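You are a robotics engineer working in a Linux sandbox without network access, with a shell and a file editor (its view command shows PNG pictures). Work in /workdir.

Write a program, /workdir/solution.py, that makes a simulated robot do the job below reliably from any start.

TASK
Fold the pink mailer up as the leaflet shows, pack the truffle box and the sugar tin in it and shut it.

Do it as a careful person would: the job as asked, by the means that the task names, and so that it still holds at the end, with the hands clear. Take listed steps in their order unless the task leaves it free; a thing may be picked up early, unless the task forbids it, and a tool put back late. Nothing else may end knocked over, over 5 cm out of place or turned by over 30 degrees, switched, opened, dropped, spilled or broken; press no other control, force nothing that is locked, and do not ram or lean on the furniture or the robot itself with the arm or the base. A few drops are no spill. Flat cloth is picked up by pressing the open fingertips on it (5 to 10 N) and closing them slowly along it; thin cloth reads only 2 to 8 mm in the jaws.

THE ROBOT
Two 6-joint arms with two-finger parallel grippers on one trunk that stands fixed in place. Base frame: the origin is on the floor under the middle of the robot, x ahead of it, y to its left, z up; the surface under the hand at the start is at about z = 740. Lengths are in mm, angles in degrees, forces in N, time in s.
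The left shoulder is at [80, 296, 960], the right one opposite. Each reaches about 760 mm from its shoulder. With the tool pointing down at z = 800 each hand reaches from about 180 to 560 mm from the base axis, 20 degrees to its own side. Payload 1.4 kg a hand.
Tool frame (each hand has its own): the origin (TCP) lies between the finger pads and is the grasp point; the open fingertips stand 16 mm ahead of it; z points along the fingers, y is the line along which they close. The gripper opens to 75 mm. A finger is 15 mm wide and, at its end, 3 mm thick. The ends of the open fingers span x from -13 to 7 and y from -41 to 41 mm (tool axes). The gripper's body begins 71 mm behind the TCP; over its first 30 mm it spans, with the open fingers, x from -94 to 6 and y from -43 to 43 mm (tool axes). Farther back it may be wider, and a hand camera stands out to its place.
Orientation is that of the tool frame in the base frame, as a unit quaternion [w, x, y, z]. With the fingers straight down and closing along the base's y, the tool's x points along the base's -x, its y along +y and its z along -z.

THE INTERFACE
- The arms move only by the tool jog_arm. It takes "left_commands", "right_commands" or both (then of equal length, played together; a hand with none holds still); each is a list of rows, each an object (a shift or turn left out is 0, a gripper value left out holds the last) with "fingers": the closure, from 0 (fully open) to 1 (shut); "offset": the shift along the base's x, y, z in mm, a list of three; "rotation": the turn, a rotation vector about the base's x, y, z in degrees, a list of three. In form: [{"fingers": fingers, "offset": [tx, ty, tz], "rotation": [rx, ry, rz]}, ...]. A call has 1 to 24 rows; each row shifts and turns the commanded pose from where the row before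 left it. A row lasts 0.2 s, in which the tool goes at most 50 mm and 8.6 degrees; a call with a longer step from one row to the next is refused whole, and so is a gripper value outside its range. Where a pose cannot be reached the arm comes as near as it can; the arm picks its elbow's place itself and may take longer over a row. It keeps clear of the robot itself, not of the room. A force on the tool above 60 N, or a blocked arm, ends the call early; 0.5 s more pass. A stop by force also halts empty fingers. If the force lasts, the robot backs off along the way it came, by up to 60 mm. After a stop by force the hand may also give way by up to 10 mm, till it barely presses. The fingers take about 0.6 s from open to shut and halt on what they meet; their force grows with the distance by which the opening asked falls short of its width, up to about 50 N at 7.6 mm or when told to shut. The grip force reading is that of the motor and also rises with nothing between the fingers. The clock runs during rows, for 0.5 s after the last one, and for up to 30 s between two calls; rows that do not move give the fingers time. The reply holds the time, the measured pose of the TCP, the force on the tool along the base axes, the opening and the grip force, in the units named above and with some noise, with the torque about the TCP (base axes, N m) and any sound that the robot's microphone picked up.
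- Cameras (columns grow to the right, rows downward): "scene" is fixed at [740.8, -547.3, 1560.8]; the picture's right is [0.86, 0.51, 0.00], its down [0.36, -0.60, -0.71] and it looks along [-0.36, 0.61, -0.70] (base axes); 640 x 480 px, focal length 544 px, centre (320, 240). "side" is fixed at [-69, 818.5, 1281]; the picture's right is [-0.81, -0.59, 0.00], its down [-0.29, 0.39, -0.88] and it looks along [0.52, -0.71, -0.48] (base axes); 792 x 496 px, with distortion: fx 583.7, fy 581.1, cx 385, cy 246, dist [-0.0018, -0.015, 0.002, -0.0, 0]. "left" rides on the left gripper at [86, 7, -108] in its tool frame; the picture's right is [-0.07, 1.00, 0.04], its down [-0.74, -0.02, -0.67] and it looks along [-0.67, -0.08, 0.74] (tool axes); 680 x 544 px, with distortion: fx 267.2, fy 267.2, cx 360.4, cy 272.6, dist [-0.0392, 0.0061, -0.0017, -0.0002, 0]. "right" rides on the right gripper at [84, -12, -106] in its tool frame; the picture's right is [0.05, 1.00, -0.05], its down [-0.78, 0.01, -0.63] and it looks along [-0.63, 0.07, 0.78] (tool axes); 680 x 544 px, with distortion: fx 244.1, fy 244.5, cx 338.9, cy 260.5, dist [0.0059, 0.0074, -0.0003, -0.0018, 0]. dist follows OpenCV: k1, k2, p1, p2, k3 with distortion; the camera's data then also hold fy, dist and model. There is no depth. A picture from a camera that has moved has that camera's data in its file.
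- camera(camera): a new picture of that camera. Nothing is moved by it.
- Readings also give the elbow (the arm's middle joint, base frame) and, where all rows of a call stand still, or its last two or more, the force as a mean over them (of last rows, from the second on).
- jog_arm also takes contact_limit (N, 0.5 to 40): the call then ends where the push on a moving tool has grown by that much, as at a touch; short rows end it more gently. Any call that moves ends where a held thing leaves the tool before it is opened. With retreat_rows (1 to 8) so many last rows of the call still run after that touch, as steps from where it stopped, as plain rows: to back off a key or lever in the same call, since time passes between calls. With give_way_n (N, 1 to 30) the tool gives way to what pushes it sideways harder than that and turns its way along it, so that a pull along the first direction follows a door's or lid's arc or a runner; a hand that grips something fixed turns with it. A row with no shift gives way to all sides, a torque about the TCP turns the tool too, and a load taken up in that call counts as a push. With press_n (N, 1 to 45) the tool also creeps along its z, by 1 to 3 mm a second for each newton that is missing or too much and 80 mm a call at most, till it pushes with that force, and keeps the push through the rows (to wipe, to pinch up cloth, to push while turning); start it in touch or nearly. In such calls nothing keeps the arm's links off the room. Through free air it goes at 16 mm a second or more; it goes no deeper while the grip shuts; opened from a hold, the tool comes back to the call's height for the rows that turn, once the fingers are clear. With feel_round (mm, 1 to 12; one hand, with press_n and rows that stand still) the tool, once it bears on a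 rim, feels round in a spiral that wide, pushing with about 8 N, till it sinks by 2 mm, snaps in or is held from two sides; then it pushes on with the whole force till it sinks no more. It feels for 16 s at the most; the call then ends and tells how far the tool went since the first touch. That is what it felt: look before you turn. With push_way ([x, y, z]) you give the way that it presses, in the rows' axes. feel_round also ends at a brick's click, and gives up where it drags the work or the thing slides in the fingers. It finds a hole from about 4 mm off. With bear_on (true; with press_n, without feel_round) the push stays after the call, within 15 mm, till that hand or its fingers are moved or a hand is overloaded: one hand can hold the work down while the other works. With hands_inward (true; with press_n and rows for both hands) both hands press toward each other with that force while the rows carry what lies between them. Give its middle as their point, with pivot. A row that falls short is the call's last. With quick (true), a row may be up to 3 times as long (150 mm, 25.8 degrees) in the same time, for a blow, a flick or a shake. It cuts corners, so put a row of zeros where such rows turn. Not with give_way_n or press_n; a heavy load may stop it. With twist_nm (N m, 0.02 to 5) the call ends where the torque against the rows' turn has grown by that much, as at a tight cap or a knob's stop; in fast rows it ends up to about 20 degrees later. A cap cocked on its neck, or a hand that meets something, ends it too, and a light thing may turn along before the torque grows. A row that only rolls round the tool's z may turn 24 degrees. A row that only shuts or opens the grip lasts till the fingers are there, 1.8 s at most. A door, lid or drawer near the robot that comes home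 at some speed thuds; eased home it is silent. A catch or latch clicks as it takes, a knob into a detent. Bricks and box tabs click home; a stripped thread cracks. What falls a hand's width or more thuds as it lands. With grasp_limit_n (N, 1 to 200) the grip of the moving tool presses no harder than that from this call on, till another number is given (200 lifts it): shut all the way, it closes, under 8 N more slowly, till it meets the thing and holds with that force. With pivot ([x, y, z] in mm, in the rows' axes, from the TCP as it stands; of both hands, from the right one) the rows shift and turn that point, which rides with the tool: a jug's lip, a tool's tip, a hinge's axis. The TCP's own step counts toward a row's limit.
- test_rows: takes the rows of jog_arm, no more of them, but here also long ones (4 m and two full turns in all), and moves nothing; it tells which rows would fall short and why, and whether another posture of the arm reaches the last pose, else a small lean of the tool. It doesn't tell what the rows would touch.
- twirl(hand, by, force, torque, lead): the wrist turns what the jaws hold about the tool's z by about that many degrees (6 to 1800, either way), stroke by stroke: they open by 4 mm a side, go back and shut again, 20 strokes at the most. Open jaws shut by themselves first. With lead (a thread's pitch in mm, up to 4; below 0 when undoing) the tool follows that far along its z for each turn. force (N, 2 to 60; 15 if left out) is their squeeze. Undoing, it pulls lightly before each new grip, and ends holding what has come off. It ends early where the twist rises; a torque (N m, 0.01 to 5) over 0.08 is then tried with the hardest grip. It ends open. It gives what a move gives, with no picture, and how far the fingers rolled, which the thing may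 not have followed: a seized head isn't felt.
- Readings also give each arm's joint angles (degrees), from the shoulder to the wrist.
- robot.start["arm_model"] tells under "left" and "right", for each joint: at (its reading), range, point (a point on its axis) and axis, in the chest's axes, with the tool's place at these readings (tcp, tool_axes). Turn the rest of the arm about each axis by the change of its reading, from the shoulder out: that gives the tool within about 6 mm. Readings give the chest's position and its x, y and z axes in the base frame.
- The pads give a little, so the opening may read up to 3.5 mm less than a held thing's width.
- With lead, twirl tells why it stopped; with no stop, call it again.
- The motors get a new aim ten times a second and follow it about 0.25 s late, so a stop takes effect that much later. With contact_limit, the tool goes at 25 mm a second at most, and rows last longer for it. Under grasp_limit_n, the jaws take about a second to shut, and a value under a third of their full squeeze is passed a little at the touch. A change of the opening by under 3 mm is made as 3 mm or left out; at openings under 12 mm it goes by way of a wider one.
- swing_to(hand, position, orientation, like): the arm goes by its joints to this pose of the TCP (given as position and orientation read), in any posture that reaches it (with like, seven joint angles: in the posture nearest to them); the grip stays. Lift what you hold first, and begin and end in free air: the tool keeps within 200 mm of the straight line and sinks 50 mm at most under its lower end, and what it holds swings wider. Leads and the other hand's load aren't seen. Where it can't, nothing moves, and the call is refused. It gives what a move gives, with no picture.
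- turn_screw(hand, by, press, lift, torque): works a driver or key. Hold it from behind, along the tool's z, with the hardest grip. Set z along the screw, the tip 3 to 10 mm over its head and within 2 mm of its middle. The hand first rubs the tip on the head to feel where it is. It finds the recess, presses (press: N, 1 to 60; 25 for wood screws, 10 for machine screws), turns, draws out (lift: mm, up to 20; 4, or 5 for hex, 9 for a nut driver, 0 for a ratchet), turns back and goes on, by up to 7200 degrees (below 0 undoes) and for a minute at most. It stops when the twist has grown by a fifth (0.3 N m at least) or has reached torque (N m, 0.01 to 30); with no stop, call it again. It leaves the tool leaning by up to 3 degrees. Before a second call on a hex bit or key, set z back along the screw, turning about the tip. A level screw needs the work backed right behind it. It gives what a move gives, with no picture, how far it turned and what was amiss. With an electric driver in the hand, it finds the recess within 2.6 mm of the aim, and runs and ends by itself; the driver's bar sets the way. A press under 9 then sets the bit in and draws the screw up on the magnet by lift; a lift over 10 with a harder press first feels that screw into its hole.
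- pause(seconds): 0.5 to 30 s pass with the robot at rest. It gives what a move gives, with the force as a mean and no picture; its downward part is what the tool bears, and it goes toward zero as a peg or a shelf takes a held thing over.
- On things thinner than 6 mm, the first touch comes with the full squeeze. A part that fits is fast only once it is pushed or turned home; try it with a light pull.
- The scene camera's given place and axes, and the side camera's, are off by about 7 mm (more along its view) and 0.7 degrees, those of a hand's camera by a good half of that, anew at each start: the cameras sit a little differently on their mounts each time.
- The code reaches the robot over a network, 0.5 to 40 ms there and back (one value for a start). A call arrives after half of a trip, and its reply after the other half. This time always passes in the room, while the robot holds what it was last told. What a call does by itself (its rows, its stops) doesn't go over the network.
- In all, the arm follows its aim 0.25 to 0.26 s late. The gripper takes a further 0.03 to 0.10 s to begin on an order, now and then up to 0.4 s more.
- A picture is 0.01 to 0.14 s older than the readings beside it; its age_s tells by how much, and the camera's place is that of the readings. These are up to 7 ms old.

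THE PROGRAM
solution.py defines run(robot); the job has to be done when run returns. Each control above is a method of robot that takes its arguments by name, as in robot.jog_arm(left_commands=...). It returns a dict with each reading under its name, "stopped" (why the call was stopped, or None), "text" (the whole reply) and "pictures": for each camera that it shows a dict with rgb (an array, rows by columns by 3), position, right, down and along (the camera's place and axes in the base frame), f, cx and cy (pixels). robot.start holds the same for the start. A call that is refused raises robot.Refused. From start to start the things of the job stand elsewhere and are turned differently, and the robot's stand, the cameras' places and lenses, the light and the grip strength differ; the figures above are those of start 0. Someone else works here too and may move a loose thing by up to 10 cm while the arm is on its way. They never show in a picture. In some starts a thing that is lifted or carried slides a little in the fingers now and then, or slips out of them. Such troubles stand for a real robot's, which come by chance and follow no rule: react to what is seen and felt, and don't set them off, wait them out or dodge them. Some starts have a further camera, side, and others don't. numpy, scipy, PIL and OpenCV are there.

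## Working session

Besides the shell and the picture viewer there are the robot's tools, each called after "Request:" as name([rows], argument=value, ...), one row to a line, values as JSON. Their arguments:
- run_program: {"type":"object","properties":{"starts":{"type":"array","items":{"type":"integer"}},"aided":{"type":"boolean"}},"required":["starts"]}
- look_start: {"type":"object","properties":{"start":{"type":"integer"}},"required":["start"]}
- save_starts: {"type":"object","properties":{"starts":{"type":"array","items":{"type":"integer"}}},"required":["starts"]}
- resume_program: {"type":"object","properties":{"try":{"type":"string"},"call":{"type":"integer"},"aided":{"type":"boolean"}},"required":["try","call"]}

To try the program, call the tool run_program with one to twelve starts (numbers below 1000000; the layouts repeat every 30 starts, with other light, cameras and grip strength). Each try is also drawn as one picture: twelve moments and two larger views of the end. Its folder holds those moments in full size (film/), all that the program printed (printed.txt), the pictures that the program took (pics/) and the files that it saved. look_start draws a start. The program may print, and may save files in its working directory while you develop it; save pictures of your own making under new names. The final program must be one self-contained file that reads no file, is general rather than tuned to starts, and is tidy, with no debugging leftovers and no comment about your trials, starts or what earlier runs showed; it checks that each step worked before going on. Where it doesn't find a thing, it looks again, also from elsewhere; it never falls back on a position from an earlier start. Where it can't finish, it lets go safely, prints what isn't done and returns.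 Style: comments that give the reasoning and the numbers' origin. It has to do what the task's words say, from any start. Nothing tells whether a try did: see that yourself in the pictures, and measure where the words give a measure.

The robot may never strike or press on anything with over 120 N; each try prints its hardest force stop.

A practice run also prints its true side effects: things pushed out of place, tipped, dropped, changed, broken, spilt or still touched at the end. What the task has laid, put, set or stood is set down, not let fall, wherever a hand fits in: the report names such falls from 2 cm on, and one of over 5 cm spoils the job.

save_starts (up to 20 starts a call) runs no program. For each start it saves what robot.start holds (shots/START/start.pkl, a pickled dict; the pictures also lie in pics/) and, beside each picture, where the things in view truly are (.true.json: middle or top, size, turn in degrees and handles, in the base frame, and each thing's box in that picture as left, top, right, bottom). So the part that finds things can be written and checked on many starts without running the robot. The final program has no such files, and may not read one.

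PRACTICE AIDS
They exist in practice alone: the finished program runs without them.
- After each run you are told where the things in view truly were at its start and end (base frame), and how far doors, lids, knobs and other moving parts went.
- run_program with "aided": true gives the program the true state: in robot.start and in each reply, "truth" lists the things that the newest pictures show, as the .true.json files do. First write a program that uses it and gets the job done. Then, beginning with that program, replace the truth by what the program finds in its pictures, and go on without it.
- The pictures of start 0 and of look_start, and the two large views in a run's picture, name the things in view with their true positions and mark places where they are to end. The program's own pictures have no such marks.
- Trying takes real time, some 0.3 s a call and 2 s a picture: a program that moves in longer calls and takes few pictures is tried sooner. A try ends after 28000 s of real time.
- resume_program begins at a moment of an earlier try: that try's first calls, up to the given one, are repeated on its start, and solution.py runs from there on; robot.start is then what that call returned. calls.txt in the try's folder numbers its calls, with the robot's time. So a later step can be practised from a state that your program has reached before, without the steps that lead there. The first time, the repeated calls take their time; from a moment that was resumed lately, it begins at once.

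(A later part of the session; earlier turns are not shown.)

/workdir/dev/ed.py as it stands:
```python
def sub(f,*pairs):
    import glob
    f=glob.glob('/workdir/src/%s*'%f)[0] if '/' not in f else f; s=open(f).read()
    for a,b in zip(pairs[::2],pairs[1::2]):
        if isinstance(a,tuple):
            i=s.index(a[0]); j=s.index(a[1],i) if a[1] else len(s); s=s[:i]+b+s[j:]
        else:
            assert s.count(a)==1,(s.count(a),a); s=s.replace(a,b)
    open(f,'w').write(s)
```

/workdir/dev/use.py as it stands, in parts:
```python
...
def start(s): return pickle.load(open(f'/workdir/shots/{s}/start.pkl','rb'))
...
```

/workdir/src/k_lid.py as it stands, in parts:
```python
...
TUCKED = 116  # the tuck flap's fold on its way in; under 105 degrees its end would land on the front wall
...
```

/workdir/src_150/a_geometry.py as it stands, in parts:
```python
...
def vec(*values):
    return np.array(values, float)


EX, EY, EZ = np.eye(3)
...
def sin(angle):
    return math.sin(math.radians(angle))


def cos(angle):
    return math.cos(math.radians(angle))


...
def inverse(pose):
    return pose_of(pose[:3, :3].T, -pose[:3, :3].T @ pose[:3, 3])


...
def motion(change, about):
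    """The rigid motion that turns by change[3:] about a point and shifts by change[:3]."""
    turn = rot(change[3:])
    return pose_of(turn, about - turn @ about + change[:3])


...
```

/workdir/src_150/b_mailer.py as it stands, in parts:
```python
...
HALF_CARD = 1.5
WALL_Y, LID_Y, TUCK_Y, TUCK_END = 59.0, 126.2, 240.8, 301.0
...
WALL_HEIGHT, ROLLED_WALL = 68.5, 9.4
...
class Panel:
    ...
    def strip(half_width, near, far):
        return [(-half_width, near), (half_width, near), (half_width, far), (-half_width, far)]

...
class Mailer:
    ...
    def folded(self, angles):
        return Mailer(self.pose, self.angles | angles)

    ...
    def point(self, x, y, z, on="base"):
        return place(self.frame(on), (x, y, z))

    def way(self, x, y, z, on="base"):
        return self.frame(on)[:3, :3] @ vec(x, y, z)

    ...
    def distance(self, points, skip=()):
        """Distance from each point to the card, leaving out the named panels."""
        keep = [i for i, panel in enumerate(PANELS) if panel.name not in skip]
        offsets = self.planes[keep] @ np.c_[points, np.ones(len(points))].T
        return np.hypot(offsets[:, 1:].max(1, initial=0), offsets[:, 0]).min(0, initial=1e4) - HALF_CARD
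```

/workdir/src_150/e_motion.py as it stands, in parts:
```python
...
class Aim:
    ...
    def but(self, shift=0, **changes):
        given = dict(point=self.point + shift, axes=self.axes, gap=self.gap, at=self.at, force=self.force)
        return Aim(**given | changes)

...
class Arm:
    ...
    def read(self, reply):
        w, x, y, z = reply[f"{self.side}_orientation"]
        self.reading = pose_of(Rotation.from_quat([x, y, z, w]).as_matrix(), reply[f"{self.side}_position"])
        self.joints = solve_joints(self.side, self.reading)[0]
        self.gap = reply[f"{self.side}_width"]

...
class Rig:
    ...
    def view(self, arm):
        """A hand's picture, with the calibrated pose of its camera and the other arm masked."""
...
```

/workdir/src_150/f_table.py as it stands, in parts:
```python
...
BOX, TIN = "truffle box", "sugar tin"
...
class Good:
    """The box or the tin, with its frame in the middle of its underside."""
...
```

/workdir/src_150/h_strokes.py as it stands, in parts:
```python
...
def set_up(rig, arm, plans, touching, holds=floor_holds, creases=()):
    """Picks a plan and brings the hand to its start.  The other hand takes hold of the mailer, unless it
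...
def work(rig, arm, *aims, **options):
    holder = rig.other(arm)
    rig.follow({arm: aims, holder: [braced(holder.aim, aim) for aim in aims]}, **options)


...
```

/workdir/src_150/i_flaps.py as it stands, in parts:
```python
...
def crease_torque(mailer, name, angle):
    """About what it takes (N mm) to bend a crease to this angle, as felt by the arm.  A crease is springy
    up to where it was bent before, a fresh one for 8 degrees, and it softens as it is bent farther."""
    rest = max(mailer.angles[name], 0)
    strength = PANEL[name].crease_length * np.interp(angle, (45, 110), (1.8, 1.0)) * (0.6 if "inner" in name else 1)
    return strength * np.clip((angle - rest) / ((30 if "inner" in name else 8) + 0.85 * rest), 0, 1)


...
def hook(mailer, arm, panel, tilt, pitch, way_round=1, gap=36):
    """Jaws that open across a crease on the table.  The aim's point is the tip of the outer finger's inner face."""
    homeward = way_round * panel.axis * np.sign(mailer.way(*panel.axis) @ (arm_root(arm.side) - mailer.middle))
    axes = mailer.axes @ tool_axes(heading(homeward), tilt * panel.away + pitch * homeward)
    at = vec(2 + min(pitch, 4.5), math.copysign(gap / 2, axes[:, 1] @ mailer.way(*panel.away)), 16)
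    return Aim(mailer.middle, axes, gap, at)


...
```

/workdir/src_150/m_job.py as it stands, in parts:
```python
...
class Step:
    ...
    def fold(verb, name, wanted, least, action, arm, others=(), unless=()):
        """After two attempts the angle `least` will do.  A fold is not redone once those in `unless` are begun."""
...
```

```bash
cd /workdir/dev; cat > p.py <<'E'
from ed import sub
sub('a_','"""Fold the pink mailer, pack the truffle box and the sugar tin, and shut it."""','''"""Fold the pink mailer, pack the truffle box and the sugar tin, and shut it.

The program keeps a model of the mailer, made of hinged panels, and fits it to new pictures before and
after every fold.  It first calibrates the arms on the flat blank and slides the blank to where both
hands reach it.  Then one hand holds while the other folds: ears and walls, the sides rolled over the
ears until their tabs click, and, once the goods are laid in, wings, tuck flap and lid.
"""''')
sub('j1','    good, miss = min([*fits, (guess, 0.028)], key=lambda fit: fit[1])','    good, _ = min([*fits, (guess, 0.028)], key=lambda fit: fit[1])  # Without a close fit the guess stands.',
'''            for toward in homeward + vec(0, 25, -25, 50, -50, 80, -80) if good.name == TIN else (lengthwise, lengthwise + 180):''',
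'''            for toward in (homeward + vec(0, 25, -25, 50, -50, 80, -80) if good.name == TIN
                           else (lengthwise, lengthwise + 180)):''',
'''                arm.load, arm.taken_at = Good(name, size, inverse(arm.pose) @ rig.goods.pop(name).pose), grip.but(gap=arm.gap)''',
'''                arm.load = Good(name, size, inverse(arm.pose) @ rig.goods.pop(name).pose)
                arm.taken_at = grip.but(gap=arm.gap)''')
sub('c_','''    keep |= uncovered & is_cut & (2 * HALF_CARD * cut_seen * view.focal[0] / distance > 1.2) & (mailer.distance(points + 4 * outward) > 1)''',
'''    keep |= (uncovered & is_cut & (2 * HALF_CARD * cut_seen * view.focal[0] / distance > 1.2)
             & (mailer.distance(points + 4 * outward) > 1))''')
sub('h_','''    return hold.but(force=vec(*-0.7 * aim.force[:2], hold.force[2])) if hold.force[2] and (aim.force.any() or hold.force[:2].any()) else hold''',
'''    if hold.force[2] and (aim.force.any() or hold.force[:2].any()):
        return hold.but(force=vec(*-0.7 * aim.force[:2], hold.force[2]))
    return hold''')
sub('i_','''        state, finger = mailer.folded({name: angle}), hook(mailer, arm, panel, np.interp(angle, (40, 90), (tilt, 12)), pitch)''',
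'''        state = mailer.folded({name: angle})
        finger = hook(mailer, arm, panel, np.interp(angle, (40, 90), (tilt, 12)), pitch)''',
'''        inward, push = (finger.axes[:, 2], finger.axes[:, 1]) if angle < 78 else (-state.way(*panel.away, on=name), normal)''',
'''        if angle < 78:
            inward, push = finger.axes[:, 2], finger.axes[:, 1]
        else:
            inward, push = -state.way(*panel.away, on=name), normal''',
'''        pose = motion(np.r_[0, 0, 0, mailer.way(stage - mailer.angles["back wall"], 0, 0)], mailer.point(0, WALL_Y, 0)) @ arm.aim.pose''',
'''        turn = mailer.way(stage - mailer.angles["back wall"], 0, 0)
        pose = motion(np.r_[0, 0, 0, turn], mailer.point(0, WALL_Y, 0)) @ arm.aim.pose''',
'''        radius, lean = np.interp(fold, (50, 130, 160), (22, 38, 52)), np.interp(sum(angles), (80, 190, 255), (35, 28, 0))''',
'''        radius = np.interp(fold, (50, 130, 160), (22, 38, 52))
        lean = np.interp(sum(angles), (80, 190, 255), (35, 28, 0))''',
'''    start, astride, *aims = set_up(rig, arm, plans, [f"{arm.side} back ear"], partial(floor_holds, columns=(0, 20, 33, 39, 45)))''',
'''    holds = partial(floor_holds, columns=(0, 20, 33, 39, 45))
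    start, astride, *aims = set_up(rig, arm, plans, [f"{arm.side} back ear"], holds)''',
'''    work(rig, arm, *aims, aims[-1].but(gap=0, at=aims[-1].at * vec(1, 0, 1) + arm.sign * ROLLED_WALL / 2 * EY), speed=16, rest=2)''',
'''    squeeze = aims[-1].but(gap=0, at=aims[-1].at * vec(1, 0, 1) + arm.sign * ROLLED_WALL / 2 * EY)
    work(rig, arm, *aims, squeeze, speed=16, rest=2)''')
sub('k_','''        on_flap, lever = np.interp(fold, (loose, TUCKED), (0, 3.4)), lid.length + 45 * cos(fold) - gap * sin(angle - slant)''',
'''        on_flap = np.interp(fold, (loose, TUCKED), (0, 3.4))
        lever = lid.length + 45 * cos(fold) - gap * sin(angle - slant)''',
'''        on_lid = (crease_torque(mailer, "lid", angle) - on_flap * (45 + lid.length * cos(fold))) / lever * (angle > first)
        force = state.way(0, 0, on_flap, on=tuck.name) + state.way(0, 0, on_lid, on="lid")''',
'''        on_lid = (crease_torque(mailer, "lid", angle) - on_flap * (45 + lid.length * cos(fold))) / lever
        force = state.way(0, 0, on_flap, on=tuck.name) + state.way(0, 0, on_lid * (angle > first), on="lid")''')
E
python p.py; cat > wrapl.py <<'E'
import glob,ast,tokenize,io,re
for f in sorted(glob.glob('/workdir/src/*.py')):
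    s=open(f).read(); d=ast.dump(ast.parse(s)); skip=set()
    while True:
        L=s.split('\n'); bad=[k for k,l in enumerate(L) if len(l)>120 and l not in skip and not re.match(r' *(debug|note)\(',l)]
        if not bad: break
        k=bad[0]; stack=[]; c=[]; prev=None
        for t in tokenize.generate_tokens(io.StringIO(s).readline):
            if t.start[0]>k+1: break
            if t.start[0]==k+1 and stack and prev.end[0]==k+1 and t.type not in(tokenize.NL,tokenize.NEWLINE):
                kind=0 if t.string=='for' else 0.3 if prev.string==',' else 0.2 if t.string=='if' else 0.6 if t.string in('+','/','*','&') and L[k][t.end[1]]==' ' else None
                if kind is not None and t.start[1]<=121 and stack[-1]+len(L[k])-t.start[1]<=120:
                    c.append((len(stack)+kind-t.start[1]/400+(0.5 if len(L[k])-t.start[1]<8 else 0)*3,t.start[1],stack[-1]))
            if t.type==tokenize.OP and t.string in '([{': stack.append(t.end[1])
            if t.type==tokenize.OP and t.string in ')]}': stack.pop()
            prev=t
        if not c: skip.add(L[k]); print('MANUAL',L[k]); continue
        _,col,ind=min(c); L[k:k+1]=[L[k][:col].rstrip(),' '*ind+L[k][col:]]; print(L[k][-60:],'⏎',L[k+1].strip()[:40]); s='\n'.join(L)
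    assert ast.dump(ast.parse(s))==d; open(f,'w').write(s)
E
python wrapl.py
```

```text
        score += (merit ⏎ / (np.clip(1 - cdist(pixels, pixels) / (
ck wall": (0, 93), "lid": (-12, 92), "tuck flap": (-6, 124), ⏎ "front ear": (-70, 120),
RANGES[name.removeprefix("left ").removeprefix("right ")], 1 ⏎ if name in ("back wall", "lid") else 2)
mailer = max((mailer.bent(name, angle) for angle in angles), ⏎ key=partial(merit, name, ~carried_by(cre
LINK_BALLS = [balls((0, 0, 130, 33), (0, 0, 264, 38)), ⏎ balls((0, 0, 0, 48), (60, 0, 60, 48), (1
end, (k + 1) / count) for arm, (start, end) in legs.items()} ⏎ for k in range(count)]
 [row[arm] for row in rows[done:]] for arm in paths}, speed, ⏎ **options)
pare += [(cdist(centres, good.corners).min(1) - RADII).min() ⏎ for name, good in self.goods.items() if 
er.distance(load).min(), self.surroundings.room(load).min(), ⏎ load[:, 2].min() - self.table)
r, weight in found if norm(other.middle - good.middle) < 20) ⏎ for good, own in found]
                cv2.fillConvexPoly(hidden, ⏎ cv2.convexHull(view.pixels(1.4 * good.co
        self.edge, self.inward = self.front_edge(points, ⏎ np.dstack(slopes) * (cv2.dilate(things, 
 (cv2.distanceTransform(1 - mask, cv2.DIST_L2, 5) * MAP_CELL ⏎ for mask in (things, slim))
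 = np.histogram(points @ inward / inward[0], 90, (100, 460), ⏎ weights=np.clip(across, -0.02, 0.02))
np.min([np.hypot(np.maximum(self.distance(points, slim), 0), ⏎ np.maximum(points[:, 2] - self.level - h
        loosened, share = fit_mailer(views, mailer, shift, ⏎ {name: 3 for name, angle in mailer.angle
tool_axes(180 + turn * arm.sign, (-lean, -lean * arm.sign)), ⏎ distance)
r.axes @ rot_y(sign * lean) @ tool_axes(-90, (0, -40)), gap, ⏎ PALM - sign * max(gap, ROLLED_WALL) / 2 
steps(last - 8, rest, 8)), stage(rest, 36), stage(rest, 36), ⏎ stage(rest, 36, 45)]
r_[0, 0, 0, mailer.way(angle, 0, 0)], crease) @ mailer.pose, ⏎ mailer.angles | {"front wall": angle})
ear_grip(tipped, side, (41, 102), slant, gap, off), -WALL_Y, ⏎ pull * (crease_torque(mailer, "front wal
        state = mailer.folded({"back wall": angle, ⏎ ear: np.interp(angle, (first, first + 20
ling(grip(state, lean=slant + angle - first, gap=0), WALL_Y, ⏎ 0.7 * crease_torque(mailer, "back wall",
0], (28 * sign, 0, 60)), shove(first[0], (28 * sign, 0, 0)), ⏎ *map(shove, steps(first[0], 90, 8))]
first[1] + 6, first[2] + 12), (90, 16, 66), (90, 16, 130)]), ⏎ (90, 55, 125)]
arm.side, across=across, slant=slant) for across in (20, 14) ⏎ for slant in (42, 45))
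 *(press(force, less) for less in np.linspace(cant, 8, 12)), ⏎ speed=10, rest=4)
] * EZ), tool_axes(heading(homeward) + turn, lean * way), 0, ⏎ force=-3.5 * EZ)
            arm, grip = choose(grips(rig, good), ⏎ lambda way: (rig.room(way[0], way[1].but
t - good.middle, 0, 0, turn], good.middle) for spot in spots ⏎ for turn in (0, 30, -30, 60, -60))
12, width), stage(6, 75, width), stage(18, down + 8, width), ⏎ stage(18, down, width, force=(0, 0, -1.5
2), pushing(face - 4, 10, force=(0, 2, 0)), pushing(-8, 14), ⏎ pushing(-20, 100)]
112, width), stage(-22, 56, width), stage(front, 46, width), ⏎ stage(front, down, width, (0, 0, -1.5)),
ke, arm=arm, pitch=pitch, box_width=rig.packed[BOX].size[1]) ⏎ for pitch in (22, 25, 19, 16, 13)]
    return place(inverse(mailer.pose), ⏎ [place(mailer.frames[i], point) for i, p
    for_hands = [(INNER_END * sign * share, y, 0) ⏎ for side, sign in SIDES.items() if f"{si
e[:3, :3], middle + (x, y, 0) - pose[:3, :3] @ BLANK_CENTRE) ⏎ for pose in (start, goal)), goal]
for way in np.gradient([aim.point for aim in path], axis=0)] ⏎ for arm, path in paths.items()}
moves, *ends) for ends in opposite_ends(rig.mailer)), merit, ⏎ 10 * len(moves) - 20)
 yield from (rig.room(arm, aim, None, state, ["front wall"]) ⏎ for aim, _ in plumb_stroke(state, arm.si
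85), on=name), axes, 24, TIP + 12 * np.cross(*hand)[2] * EY, ⏎ force), state
in steps((turn - 100, 100), (5, 64), 10)), stage(0, 64, 30), ⏎ stage(0, 64, 30, 44)]
 (touching.slack(), mailer), *stages, (shut.slack(), state), ⏎ (shut.slack(70 * EZ), state)]
            [press(68, 14, 60, 5), press(70, 6, 60, 5), ⏎ *pressing_stroke(mailer.folded({"lid": 7
sign, across=across, lean=lean) for lean in (30, 38, 46, 22) ⏎ for across in (10, 25, 40))
ns, lambda plan: (rig.room(arm, aim, None, state, LID_PARTS) ⏎ for aim, state in stages_of(plan(rig.mai
```

```bash
cd /workdir/dev; grep -n -A3 'score += (merit\|^RANGES\|angles = steps(\*RANGES' ../src/c_*.py; cat ../src/j1_goods.py
```

```text
208:        score += (merit
209-                  / (np.clip(1 - cdist(pixels, pixels) / (3 * reach), 0, 1) * (normals @ normals.T > 0)).sum(0)).sum()
210-    return score
211-
--
222:RANGES = {"front wall": (0, 110), "back wall": (0, 93), "lid": (-12, 92), "tuck flap": (-6, 124),
223-          "front ear": (-70, 120),
224-          "back ear": (0, 120), "outer wall": (0, 90), "inner wall": (0, 180), "lid wing": (-6, 120)}
225-
--
240:        angles = steps(*RANGES[name.removeprefix("left ").removeprefix("right ")], 1
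241-                       if name in ("back wall", "lid") else 2)
242-        mailer = max((mailer.bent(name, angle) for angle in angles),
243-                     key=partial(merit, name, ~carried_by(creases[k + 1:])))
# ------------------------------------------------------------------------------------------------
# Handling the goods.
# ------------------------------------------------------------------------------------------------

GRIP_FORCE = {BOX: 10, TIN: 14}  # gentle, and still ten times their weight


def nearest_arms(rig, point):
    return sorted(rig.arms, key=lambda arm: norm(arm_root(arm.side) - point))


def handy_place(arm):
    """The middle of where an arm can take things every way round, beside the mailer."""
    return vec(430, -330 * arm.sign, 0)


def seek(rig, name, near):
    """Looks for a good with all cameras, and then from above the table, part by part."""
    rig.park(*rig.arms)
    views = rig.all_views()
    targets = [vec(x, y, rig.table) for y in (330, -330, 0) for x in (380, 600)]
    targets.sort(key=lambda target: norm(target - near))
    while not (good := find_good(views, name, rig.table)):
        if not targets:
            raise Trouble(f"the {name} is not to be seen")
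        target = targets.pop(0)
        arm = nearest_arms(rig, target)[0]
        homeward = heading(arm_root(arm.side) - target)
        rig.bring({arm: sighting(target, tool_axes(homeward, 10 * vec(cos(homeward), sin(homeward))), 330)})
        views = [rig.view(arm)]
    rig.goods[name] = good


def grips(rig, good):
    """Ways to take a good across its width, with the fingertips 3 mm off the table.  The hand is best pitched
    by 22 degrees, as it has to be in the tray."""
    for tilt in (0,) if good.name == TIN else (0, 7, -7, 13, -13):
        for arm, pitch in itertools.product(nearest_arms(rig, good.middle), (22, 30, 14, 38)):
            homeward, lengthwise = heading(arm_root(arm.side) - good.middle), heading(good.pose[:, 0])
            for toward in (homeward + vec(0, 25, -25, 50, -50, 80, -80) if good.name == TIN
                           else (lengthwise, lengthwise + 180)):
                axes = rot_z(toward) @ rot_x(tilt) @ tool_axes(0, (pitch, 0))
                height = max(12.5 + 30 * sin(abs(tilt)), good.size[2] / 2)
                yield arm, Aim((*good.middle[:2], rig.table + height), axes, min(OPEN, good.size[1] + 24), PAD)


def pull_nearer(rig, good):
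    """Draws a good that no hand can take toward a handier place, with the fingertips on its top.  A hand reaches
    farthest when it leans well back with its camera to the side."""
    arm = nearest_arms(rig, good.middle)[0]
    homeward, onward = (unit((point - good.middle) * (1, 1, 0)) for point in (arm_root(arm.side), handy_place(arm)))
    touches = [Aim(place(good.pose, good.size[2] * EZ), tool_axes(heading(homeward) + turn, lean * way), 0,
                   force=-3.5 * EZ)
               for way in (homeward, onward, EX) for lean in (28, 40, 52, 62) for turn in (0, 50, -50, 90, -90)]
    ways = [length * rot_z(turn) @ onward for length in (90, 50) for turn in (0, 25, -25, 50, -50, 75, -75)]

    def room_of(option):
        press, way = option
        for share in (0.5, 1):
            corners = good.corners + share * way
            yield min(rig.surroundings.distance(corners).min(), rig.mailer.distance(corners).min(),
                      rig.surroundings.inside(corners).min()) - 10 * share
        yield from (rig.room(arm, aim, touching=[good.name]) for aim in (press.slack(30 * EZ), press, press.but(way)))

    press, way = choose(itertools.product(touches, ways), room_of, enough=12)
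    rig.bring({arm: press.slack(30 * EZ)})
    rig.move(arm, press.slack(), press, press.but(way), press.slack(way), press.slack(way + 40 * EZ), speed=10)
    rig.goods[good.name] = good.carried(pose_of(np.eye(3), way))


def pick_up(rig, name):
    """Takes a good from the table and gives the arm that has it.  It is sought anew just above it,
    since someone may have moved it."""
    def hover(arm, grip):
        if norm(change_between(arm.aim.pose, grip.but(50 * EZ).pose)) > 30:
            rig.bring({arm: grip.but(50 * EZ)})

    for _ in range(8):
        good = rig.goods[name]
        try:
            arm, grip = choose(grips(rig, good),
                               lambda way: (rig.room(way[0], way[1].but(up * EZ), touching=[name]) for up in (0, 50)))
        except Trouble:
            pull_nearer(rig, good)
            continue
        hover(arm, grip)
        seen = find_good([rig.view(arm)], name, rig.table)
        debug(name, good.middle, seen and seen.middle, seen and seen.size)
        if not seen:
            seek(rig, name, good.middle)
        seen = rig.goods[name] = seen or rig.goods[name]
        turn = wrap(2 * (heading(seen.pose[:, 0]) - heading(good.pose[:, 0]))) / 2 * (name == BOX)
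        if norm(seen.middle - good.middle) > 12 or abs(turn) > 8:
            continue
        grip = grip.but(point=(*seen.middle[:2], grip.point[2]), axes=rot_z(turn) @ grip.axes)
        hover(arm, grip)
        rig.move(arm, grip.but(35 * EZ), grip, speed=12)
        show(rig, arm)
        if arm.point[2] < grip.point[2] + 8:  # or else a finger has landed on something
            rig.move(arm, grip.but(gap=0), rest=6, grasp_limit_n=GRIP_FORCE[name])
            debug("width", arm.gap)
            if abs(arm.gap - seen.size[1]) < 8:
                size = seen.size * (arm.gap + 1) / seen.size[1]
                arm.load = Good(name, size, inverse(arm.pose) @ rig.goods.pop(name).pose)
                arm.taken_at = grip.but(gap=arm.gap)
                rig.move(arm, arm.taken_at.but(25 * EZ), speed=15)
                check_load(rig, arm)
                return arm
        rig.move(arm, grip, grip, grip.but(50 * EZ), grasp_limit_n=200)
    raise Trouble(f"the {name} could not be picked up")


def is_held(arm):
    return abs(arm.gap - arm.load.size[1]) < 8


def check_load(rig, arm):
    """Measures how a good sits in the jaws now.  It may have slid along the pads, or out of them."""
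    if not is_held(arm):
        raise Trouble(f"the {arm.load.name} has slipped out of the jaws")
    view, centred = rig.view(arm), pose_of(np.eye(3), -arm.load.middle[1] * EY)
    guess = arm.load.carried(arm.pose @ centred)
    fits = [fit_good(view, outline, guess, vec(8, 1, 3, 1, 4, 1, 0.02)) for outline in blobs(view, guess.name)
            if norm(outline.mean(0) - view.pixels(guess.middle)) < 80]
    # The frame printed on the box would fit as well, like a box that is farther away.
    fits = [fit for fit in fits if abs((fit[0].middle - guess.middle) @ arm.pose[:3, 2]) < 9]
    good, _ = min([*fits, (guess, 0.028)], key=lambda fit: fit[1])  # Without a close fit the guess stands.
    debug("load", arm.load.middle, place(inverse(arm.pose), good.middle), miss)
    arm.load = good.carried(inverse(arm.pose))


def release(rig, arm, among, *aims):
    among[arm.load.name], arm.load = arm.load.carried(arm.pose), None
    rig.move(arm, *aims, speed=15, grasp_limit_n=200)


def set_down(rig, arm, grip):
    rig.bring({arm: grip.but(25 * EZ)})
    rig.move(arm, grip.but(force=-1.5 * EZ), speed=12)
    free = grip.but(gap=min(OPEN, grip.gap + 20))
    release(rig, arm, rig.goods, free, free, free.but(50 * EZ))


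def find_dropped(rig, good):
    """A good has slipped out of the jaws.  If that was over the tray and it shows in there, it is packed."""
    inside = [pixel for view in map(rig.view, rig.arms) for outline in blobs(view, good.name)
              for pixel in view.on_level(outline, rig.table + 20)
              if PANEL["base"].beyond(place(inverse(rig.mailer.pose), pixel)) < -10 and cv2.contourArea(outline) > 200]
    if len(rig.latched) == 2 and inside and PANEL["base"].beyond(place(inverse(rig.mailer.pose), good.middle)) < 30:
        rig.packed[good.name] = good
    else:
        seek(rig, good.name, good.middle)


def set_aside(rig, name, taken):
    """Moves a good to a free place near the robot, away from the points `taken`."""
    arm = pick_up(rig, name)
    grip = arm.taken_at
    good = arm.load.carried(grip.pose)
    taken = np.vstack([taken, *(other.corners for other in rig.goods.values())])
    spots = sorted((vec(x, -y * arm.sign, good.middle[2]) for x in range(260, 660, 20) for y in range(200, 560, 20)),
                   key=lambda spot: norm(spot - handy_place(arm)))
    moves = (motion(np.r_[spot - good.middle, 0, 0, turn], good.middle) for spot in spots
             for turn in (0, 30, -30, 60, -60))

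    def room_of(move):
        corners = place(move, good.corners)
        yield min(cdist(corners[:, :2], taken[:, :2]).min() - 14, rig.surroundings.distance(corners).min() - 18,
                  rig.surroundings.inside(corners).min() - 25)
        yield from (rig.room(arm, grip.carried(move).but(up * EZ)) for up in (0, 50))

    set_down(rig, arm, grip.carried(choose(moves, room_of, enough=12)))


def box_stroke(mailer, arm, pitch):
    """The hand leans out of the lid's way, sets the box down and pushes it against the back wall."""
    tilt, (_, width, height) = 17, arm.load.size

    def stage(y, z, gap, at=arm.load.middle, pitch=pitch, tilt=tilt, force=(0, 0, 0)):
        axes = mailer.axes @ rot_x(tilt) @ tool_axes(90 - 90 * arm.sign, (pitch * arm.sign, 0))
        return Aim(mailer.point(0, y, z), axes, gap, at, mailer.way(*force)), mailer

    down, face = HALF_CARD + (width * sin(tilt) + height * cos(tilt)) / 2, WALL_Y - HALF_CARD - width
    pushing = partial(stage, gap=0, at=TIP, pitch=16, tilt=14)
    return [stage(-8, 112, width), stage(6, 75, width), stage(18, down + 8, width),
            stage(18, down, width, force=(0, 0, -1.5)),
            stage(15, down, width + 16), stage(8, down + 32, width + 16),
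            pushing(-18, 45), pushing(-20, 12), pushing(face - 4, 10, force=(0, 2, 0)), pushing(-8, 14),
            pushing(-20, 100)]


def tin_stroke(mailer, arm, pitch, box_width):
    """The tin goes down along the front wall.  Once it has settled it is slid back to the box, which leaves
    room for the tuck flap."""
    width, _, height = arm.load.size

    def stage(y, z, gap, force=(0, 0, 0)):
        axes = mailer.axes @ tool_axes(-90, (0, -pitch))
        return Aim(mailer.point(16 * arm.sign, y, z), axes, gap, arm.load.middle, mailer.way(*force)), mailer

    down, front = HALF_CARD + height / 2, HALF_CARD - WALL_Y + width / 2 + 1
    back = min(WALL_Y - box_width - width / 2, -18)
    return [stage(-22, 112, width), stage(-22, 56, width), stage(front, 46, width),
            stage(front, down, width, (0, 0, -1.5)),
            stage(front + 2, down, width + 14), stage(front + 2, down, width), stage(back, down, width, (0, 1.2, 0)),
            stage(back, down, width + 14), stage(-24, 100, width + 14)]


def pack(rig, name):
    arm = pick_up(rig, name)
    pitch = -math.degrees(math.asin(arm.aim.axes[2, 0]))
    if name == BOX:
        plans = [partial(box_stroke, arm=arm, pitch=pitch + change) for change in (0, -6, 6)]
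    else:
        plans = [partial(tin_stroke, arm=arm, pitch=pitch, box_width=rig.packed[BOX].size[1])
                 for pitch in (22, 25, 19, 16, 13)]
    aims = set_up(rig, arm, plans, [], rim_holds)
    correction = arm.correction
    check_load(rig, arm)
    arm.correction = correction
    aims = [aim.but(at=arm.load.middle) if aim.gap else aim for aim in aims]
    rig.move(arm, *aims[:4], speed=12)
    show(rig, arm); truth(rig, arm.side)
    release(rig, arm, rig.packed, aims[4], aims[4])
    truth(rig, arm.side)
    if name == TIN:
        rig.move(arm, aims[5].but(gap=0), rest=5, grasp_limit_n=GRIP_FORCE[TIN])
        rig.move(arm, aims[6].but(gap=0), speed=5, rest=1)
        show(rig, arm)
        rig.move(arm, aims[7], *aims[7:], speed=15, grasp_limit_n=200)
    else:
        rig.move(arm, *aims[5:-2], speed=10, rest=2)
        show(rig, arm)
        rig.move(arm, *aims[-2:], speed=20)
    finish_stroke(rig, arm, {})
```

```bash
cd /workdir; ls; ls dev | head -80; grep -n "miss" src/j1_goods.py; sed -n 195,250p src/c_vision.py; cat dev/fin.py; cat dev/mk.sh
```

```text
__pycache__
dev
pics
runs
shots
solution.py
src
src_118
src_122
src_132
src_141
src_150
src_bak_102
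src_bak_113
start0
all.py
c2.py
cal1.py
cam.py
cfit.py
dr.py
dry.py
e.py
e_cal.py
e_full.py
e_scoop.py
ed.py
fake.py
feas.py
fin.py
fits.pkl
g.py
geo.py
gv.py
harness.py
hr.py
i_flaps_old.py
i_flaps_small_radius.py
k0.py
leaf.png
lg.sh
lib0.py
lib1.py
lk.py
log.txt
lt.sh
m.png
m1.png
mk.sh
mont.py
notes.txt
o0
o1
o1.txt
o2.txt
ov.py
p.py
rect.png
rect.py
seq.py
sheet0.png
sheet1.png
sm.sh
t.py
t1.py
t2.py
t3.py
t4.py
tab.py
tc.py
tk.sh
tl.sh
tl2.sh
top.py
tp.py
tp_112_start11.pkl
tp_117_start17.pkl
tp_117_start18.pkl
tp_117_start20.pkl
tp_117_start23.pkl
tp_117_start24.pkl
tp_117_start25.pkl
tp_118_start31.pkl
tp_118_start33.pkl
tp_118_start34.pkl
tp_118_start56.pkl
tp_118_start58.pkl
tp_118_start59.pkl
use.py
v1.py
v2.py
v3.py
v4.py
v5.py
vis0.py
128:    debug("load", arm.load.middle, place(inverse(arm.pose), good.middle), miss)
        for k, view in enumerate(views):
            view.pose = motion(change[first_view + 6 * k:][:6], view.anchor) @ given[k]
    return mailer, (np.abs(miss) < 1.5).sum() / (len(found) + 5)


def agreement(views, mailer, only):
    """The number of the model's edge points that the pictures show within 2 mm, less that of the others.
    Points that fall on the same piece of an edge count as one."""
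    score = 0
    for view in views:
        _, points, pixels, normals = expected_edges(view, mailer, only)
        reach = np.maximum(2 * view.focal[0] / norm(points - view.eye, axis=1), 1.5)
        merit = np.nan_to_num(1 - 0.5 * (edge_offsets(view, pixels, normals, reach) / reach) ** 2, nan=-1)
        score += (merit
                  / (np.clip(1 - cdist(pixels, pixels) / (3 * reach), 0, 1) * (normals @ normals.T > 0)).sum(0)).sum()
    return score


def colour_votes(view, mailer):
    """Rays some 6 mm apart through the room round the mailer: +1 for one that sees pink, -1 for any other."""
    spacing = max(2, round(6 * view.focal[0] / norm(mailer.middle - view.eye)))
    rows, columns = (spacing * index for index in np.nonzero(view.hidden[::spacing, ::spacing] == 0))
    rays = view.rays(np.c_[columns, rows])
    near = norm(np.cross(mailer.point(0, 20, 50) - view.eye, rays), axis=1) < 240 * norm(rays, axis=1)
    return rays[near], 2 * view.pink[rows, columns][near] - 1


RANGES = {"front wall": (0, 110), "back wall": (0, 93), "lid": (-12, 92), "tuck flap": (-6, 124),
          "front ear": (-70, 120),
          "back ear": (0, 120), "outer wall": (0, 90), "inner wall": (0, 180), "lid wing": (-6, 120)}


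def measure(views, guess, shift, creases):
    """Like fit_mailer, for creases that may stand anywhere in their ranges.  Parents must come first.
    The lid's edges can be mistaken for the tray's, so for it and its flaps the pink area counts too."""
    mailer = fit_mailer(views, guess, shift, only=~carried_by(creases))[0]
    colours = [(view.eye, *colour_votes(view, mailer)) for view in views]

    def merit(name, only, state):
        score = agreement(views, state, only) - 0.08 * abs(state.bend(name) - guess.bend(name))
        for eye, rays, votes in colours if hangs_on(name, "lid") else ():
            score += 0.1 * votes[state.first_hit(eye, rays)[0] >= 0].sum()
        return score

    for k, name in enumerate(creases):
        angles = steps(*RANGES[name.removeprefix("left ").removeprefix("right ")], 1
                       if name in ("back wall", "lid") else 2)
        mailer = max((mailer.bent(name, angle) for angle in angles),
                     key=partial(merit, name, ~carried_by(creases[k + 1:])))
    return fit_mailer(views, mailer, 2, dict.fromkeys(creases, 2))


def lid_by_print(views, mailer):
    """A lid that is nearly shut hardly changes the outline.  This is the angle at which the print on it looks
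    most alike in two views, after that likeness (up to 1)."""
    flat = np.stack(np.broadcast_arrays(*np.ogrid[-75:75, LID_Y + 8:TUCK_Y - 8], -HALF_CARD), -1)
import glob,re
s='\n\n\n'.join(open(f).read().strip('\n') for f in sorted(glob.glob('/workdir/src/*.py')))+'\n'
s=re.sub(r'(?m)^ *(if [^:\n]*: )?(debug|note|show|truth|explain|explain_travel)\(.*\n','',s)
s=re.sub(r'(?s)    @property\n    def push\(self\):.*?\n\n','',s,1)
open('/workdir/solution.py','w').write(s); compile(s,'s','exec')
print(len(s.split('\n')),[l for l in s.split('\n') if re.search(r'debug|truth|CHUNK|show\(|note\(|\.push\b',l)])
#!/bin/bash
cd /workdir; cat src/*.py dev/harness.py dev/seq.py dev/e.py > solution.py; python -m py_compile solution.py
```

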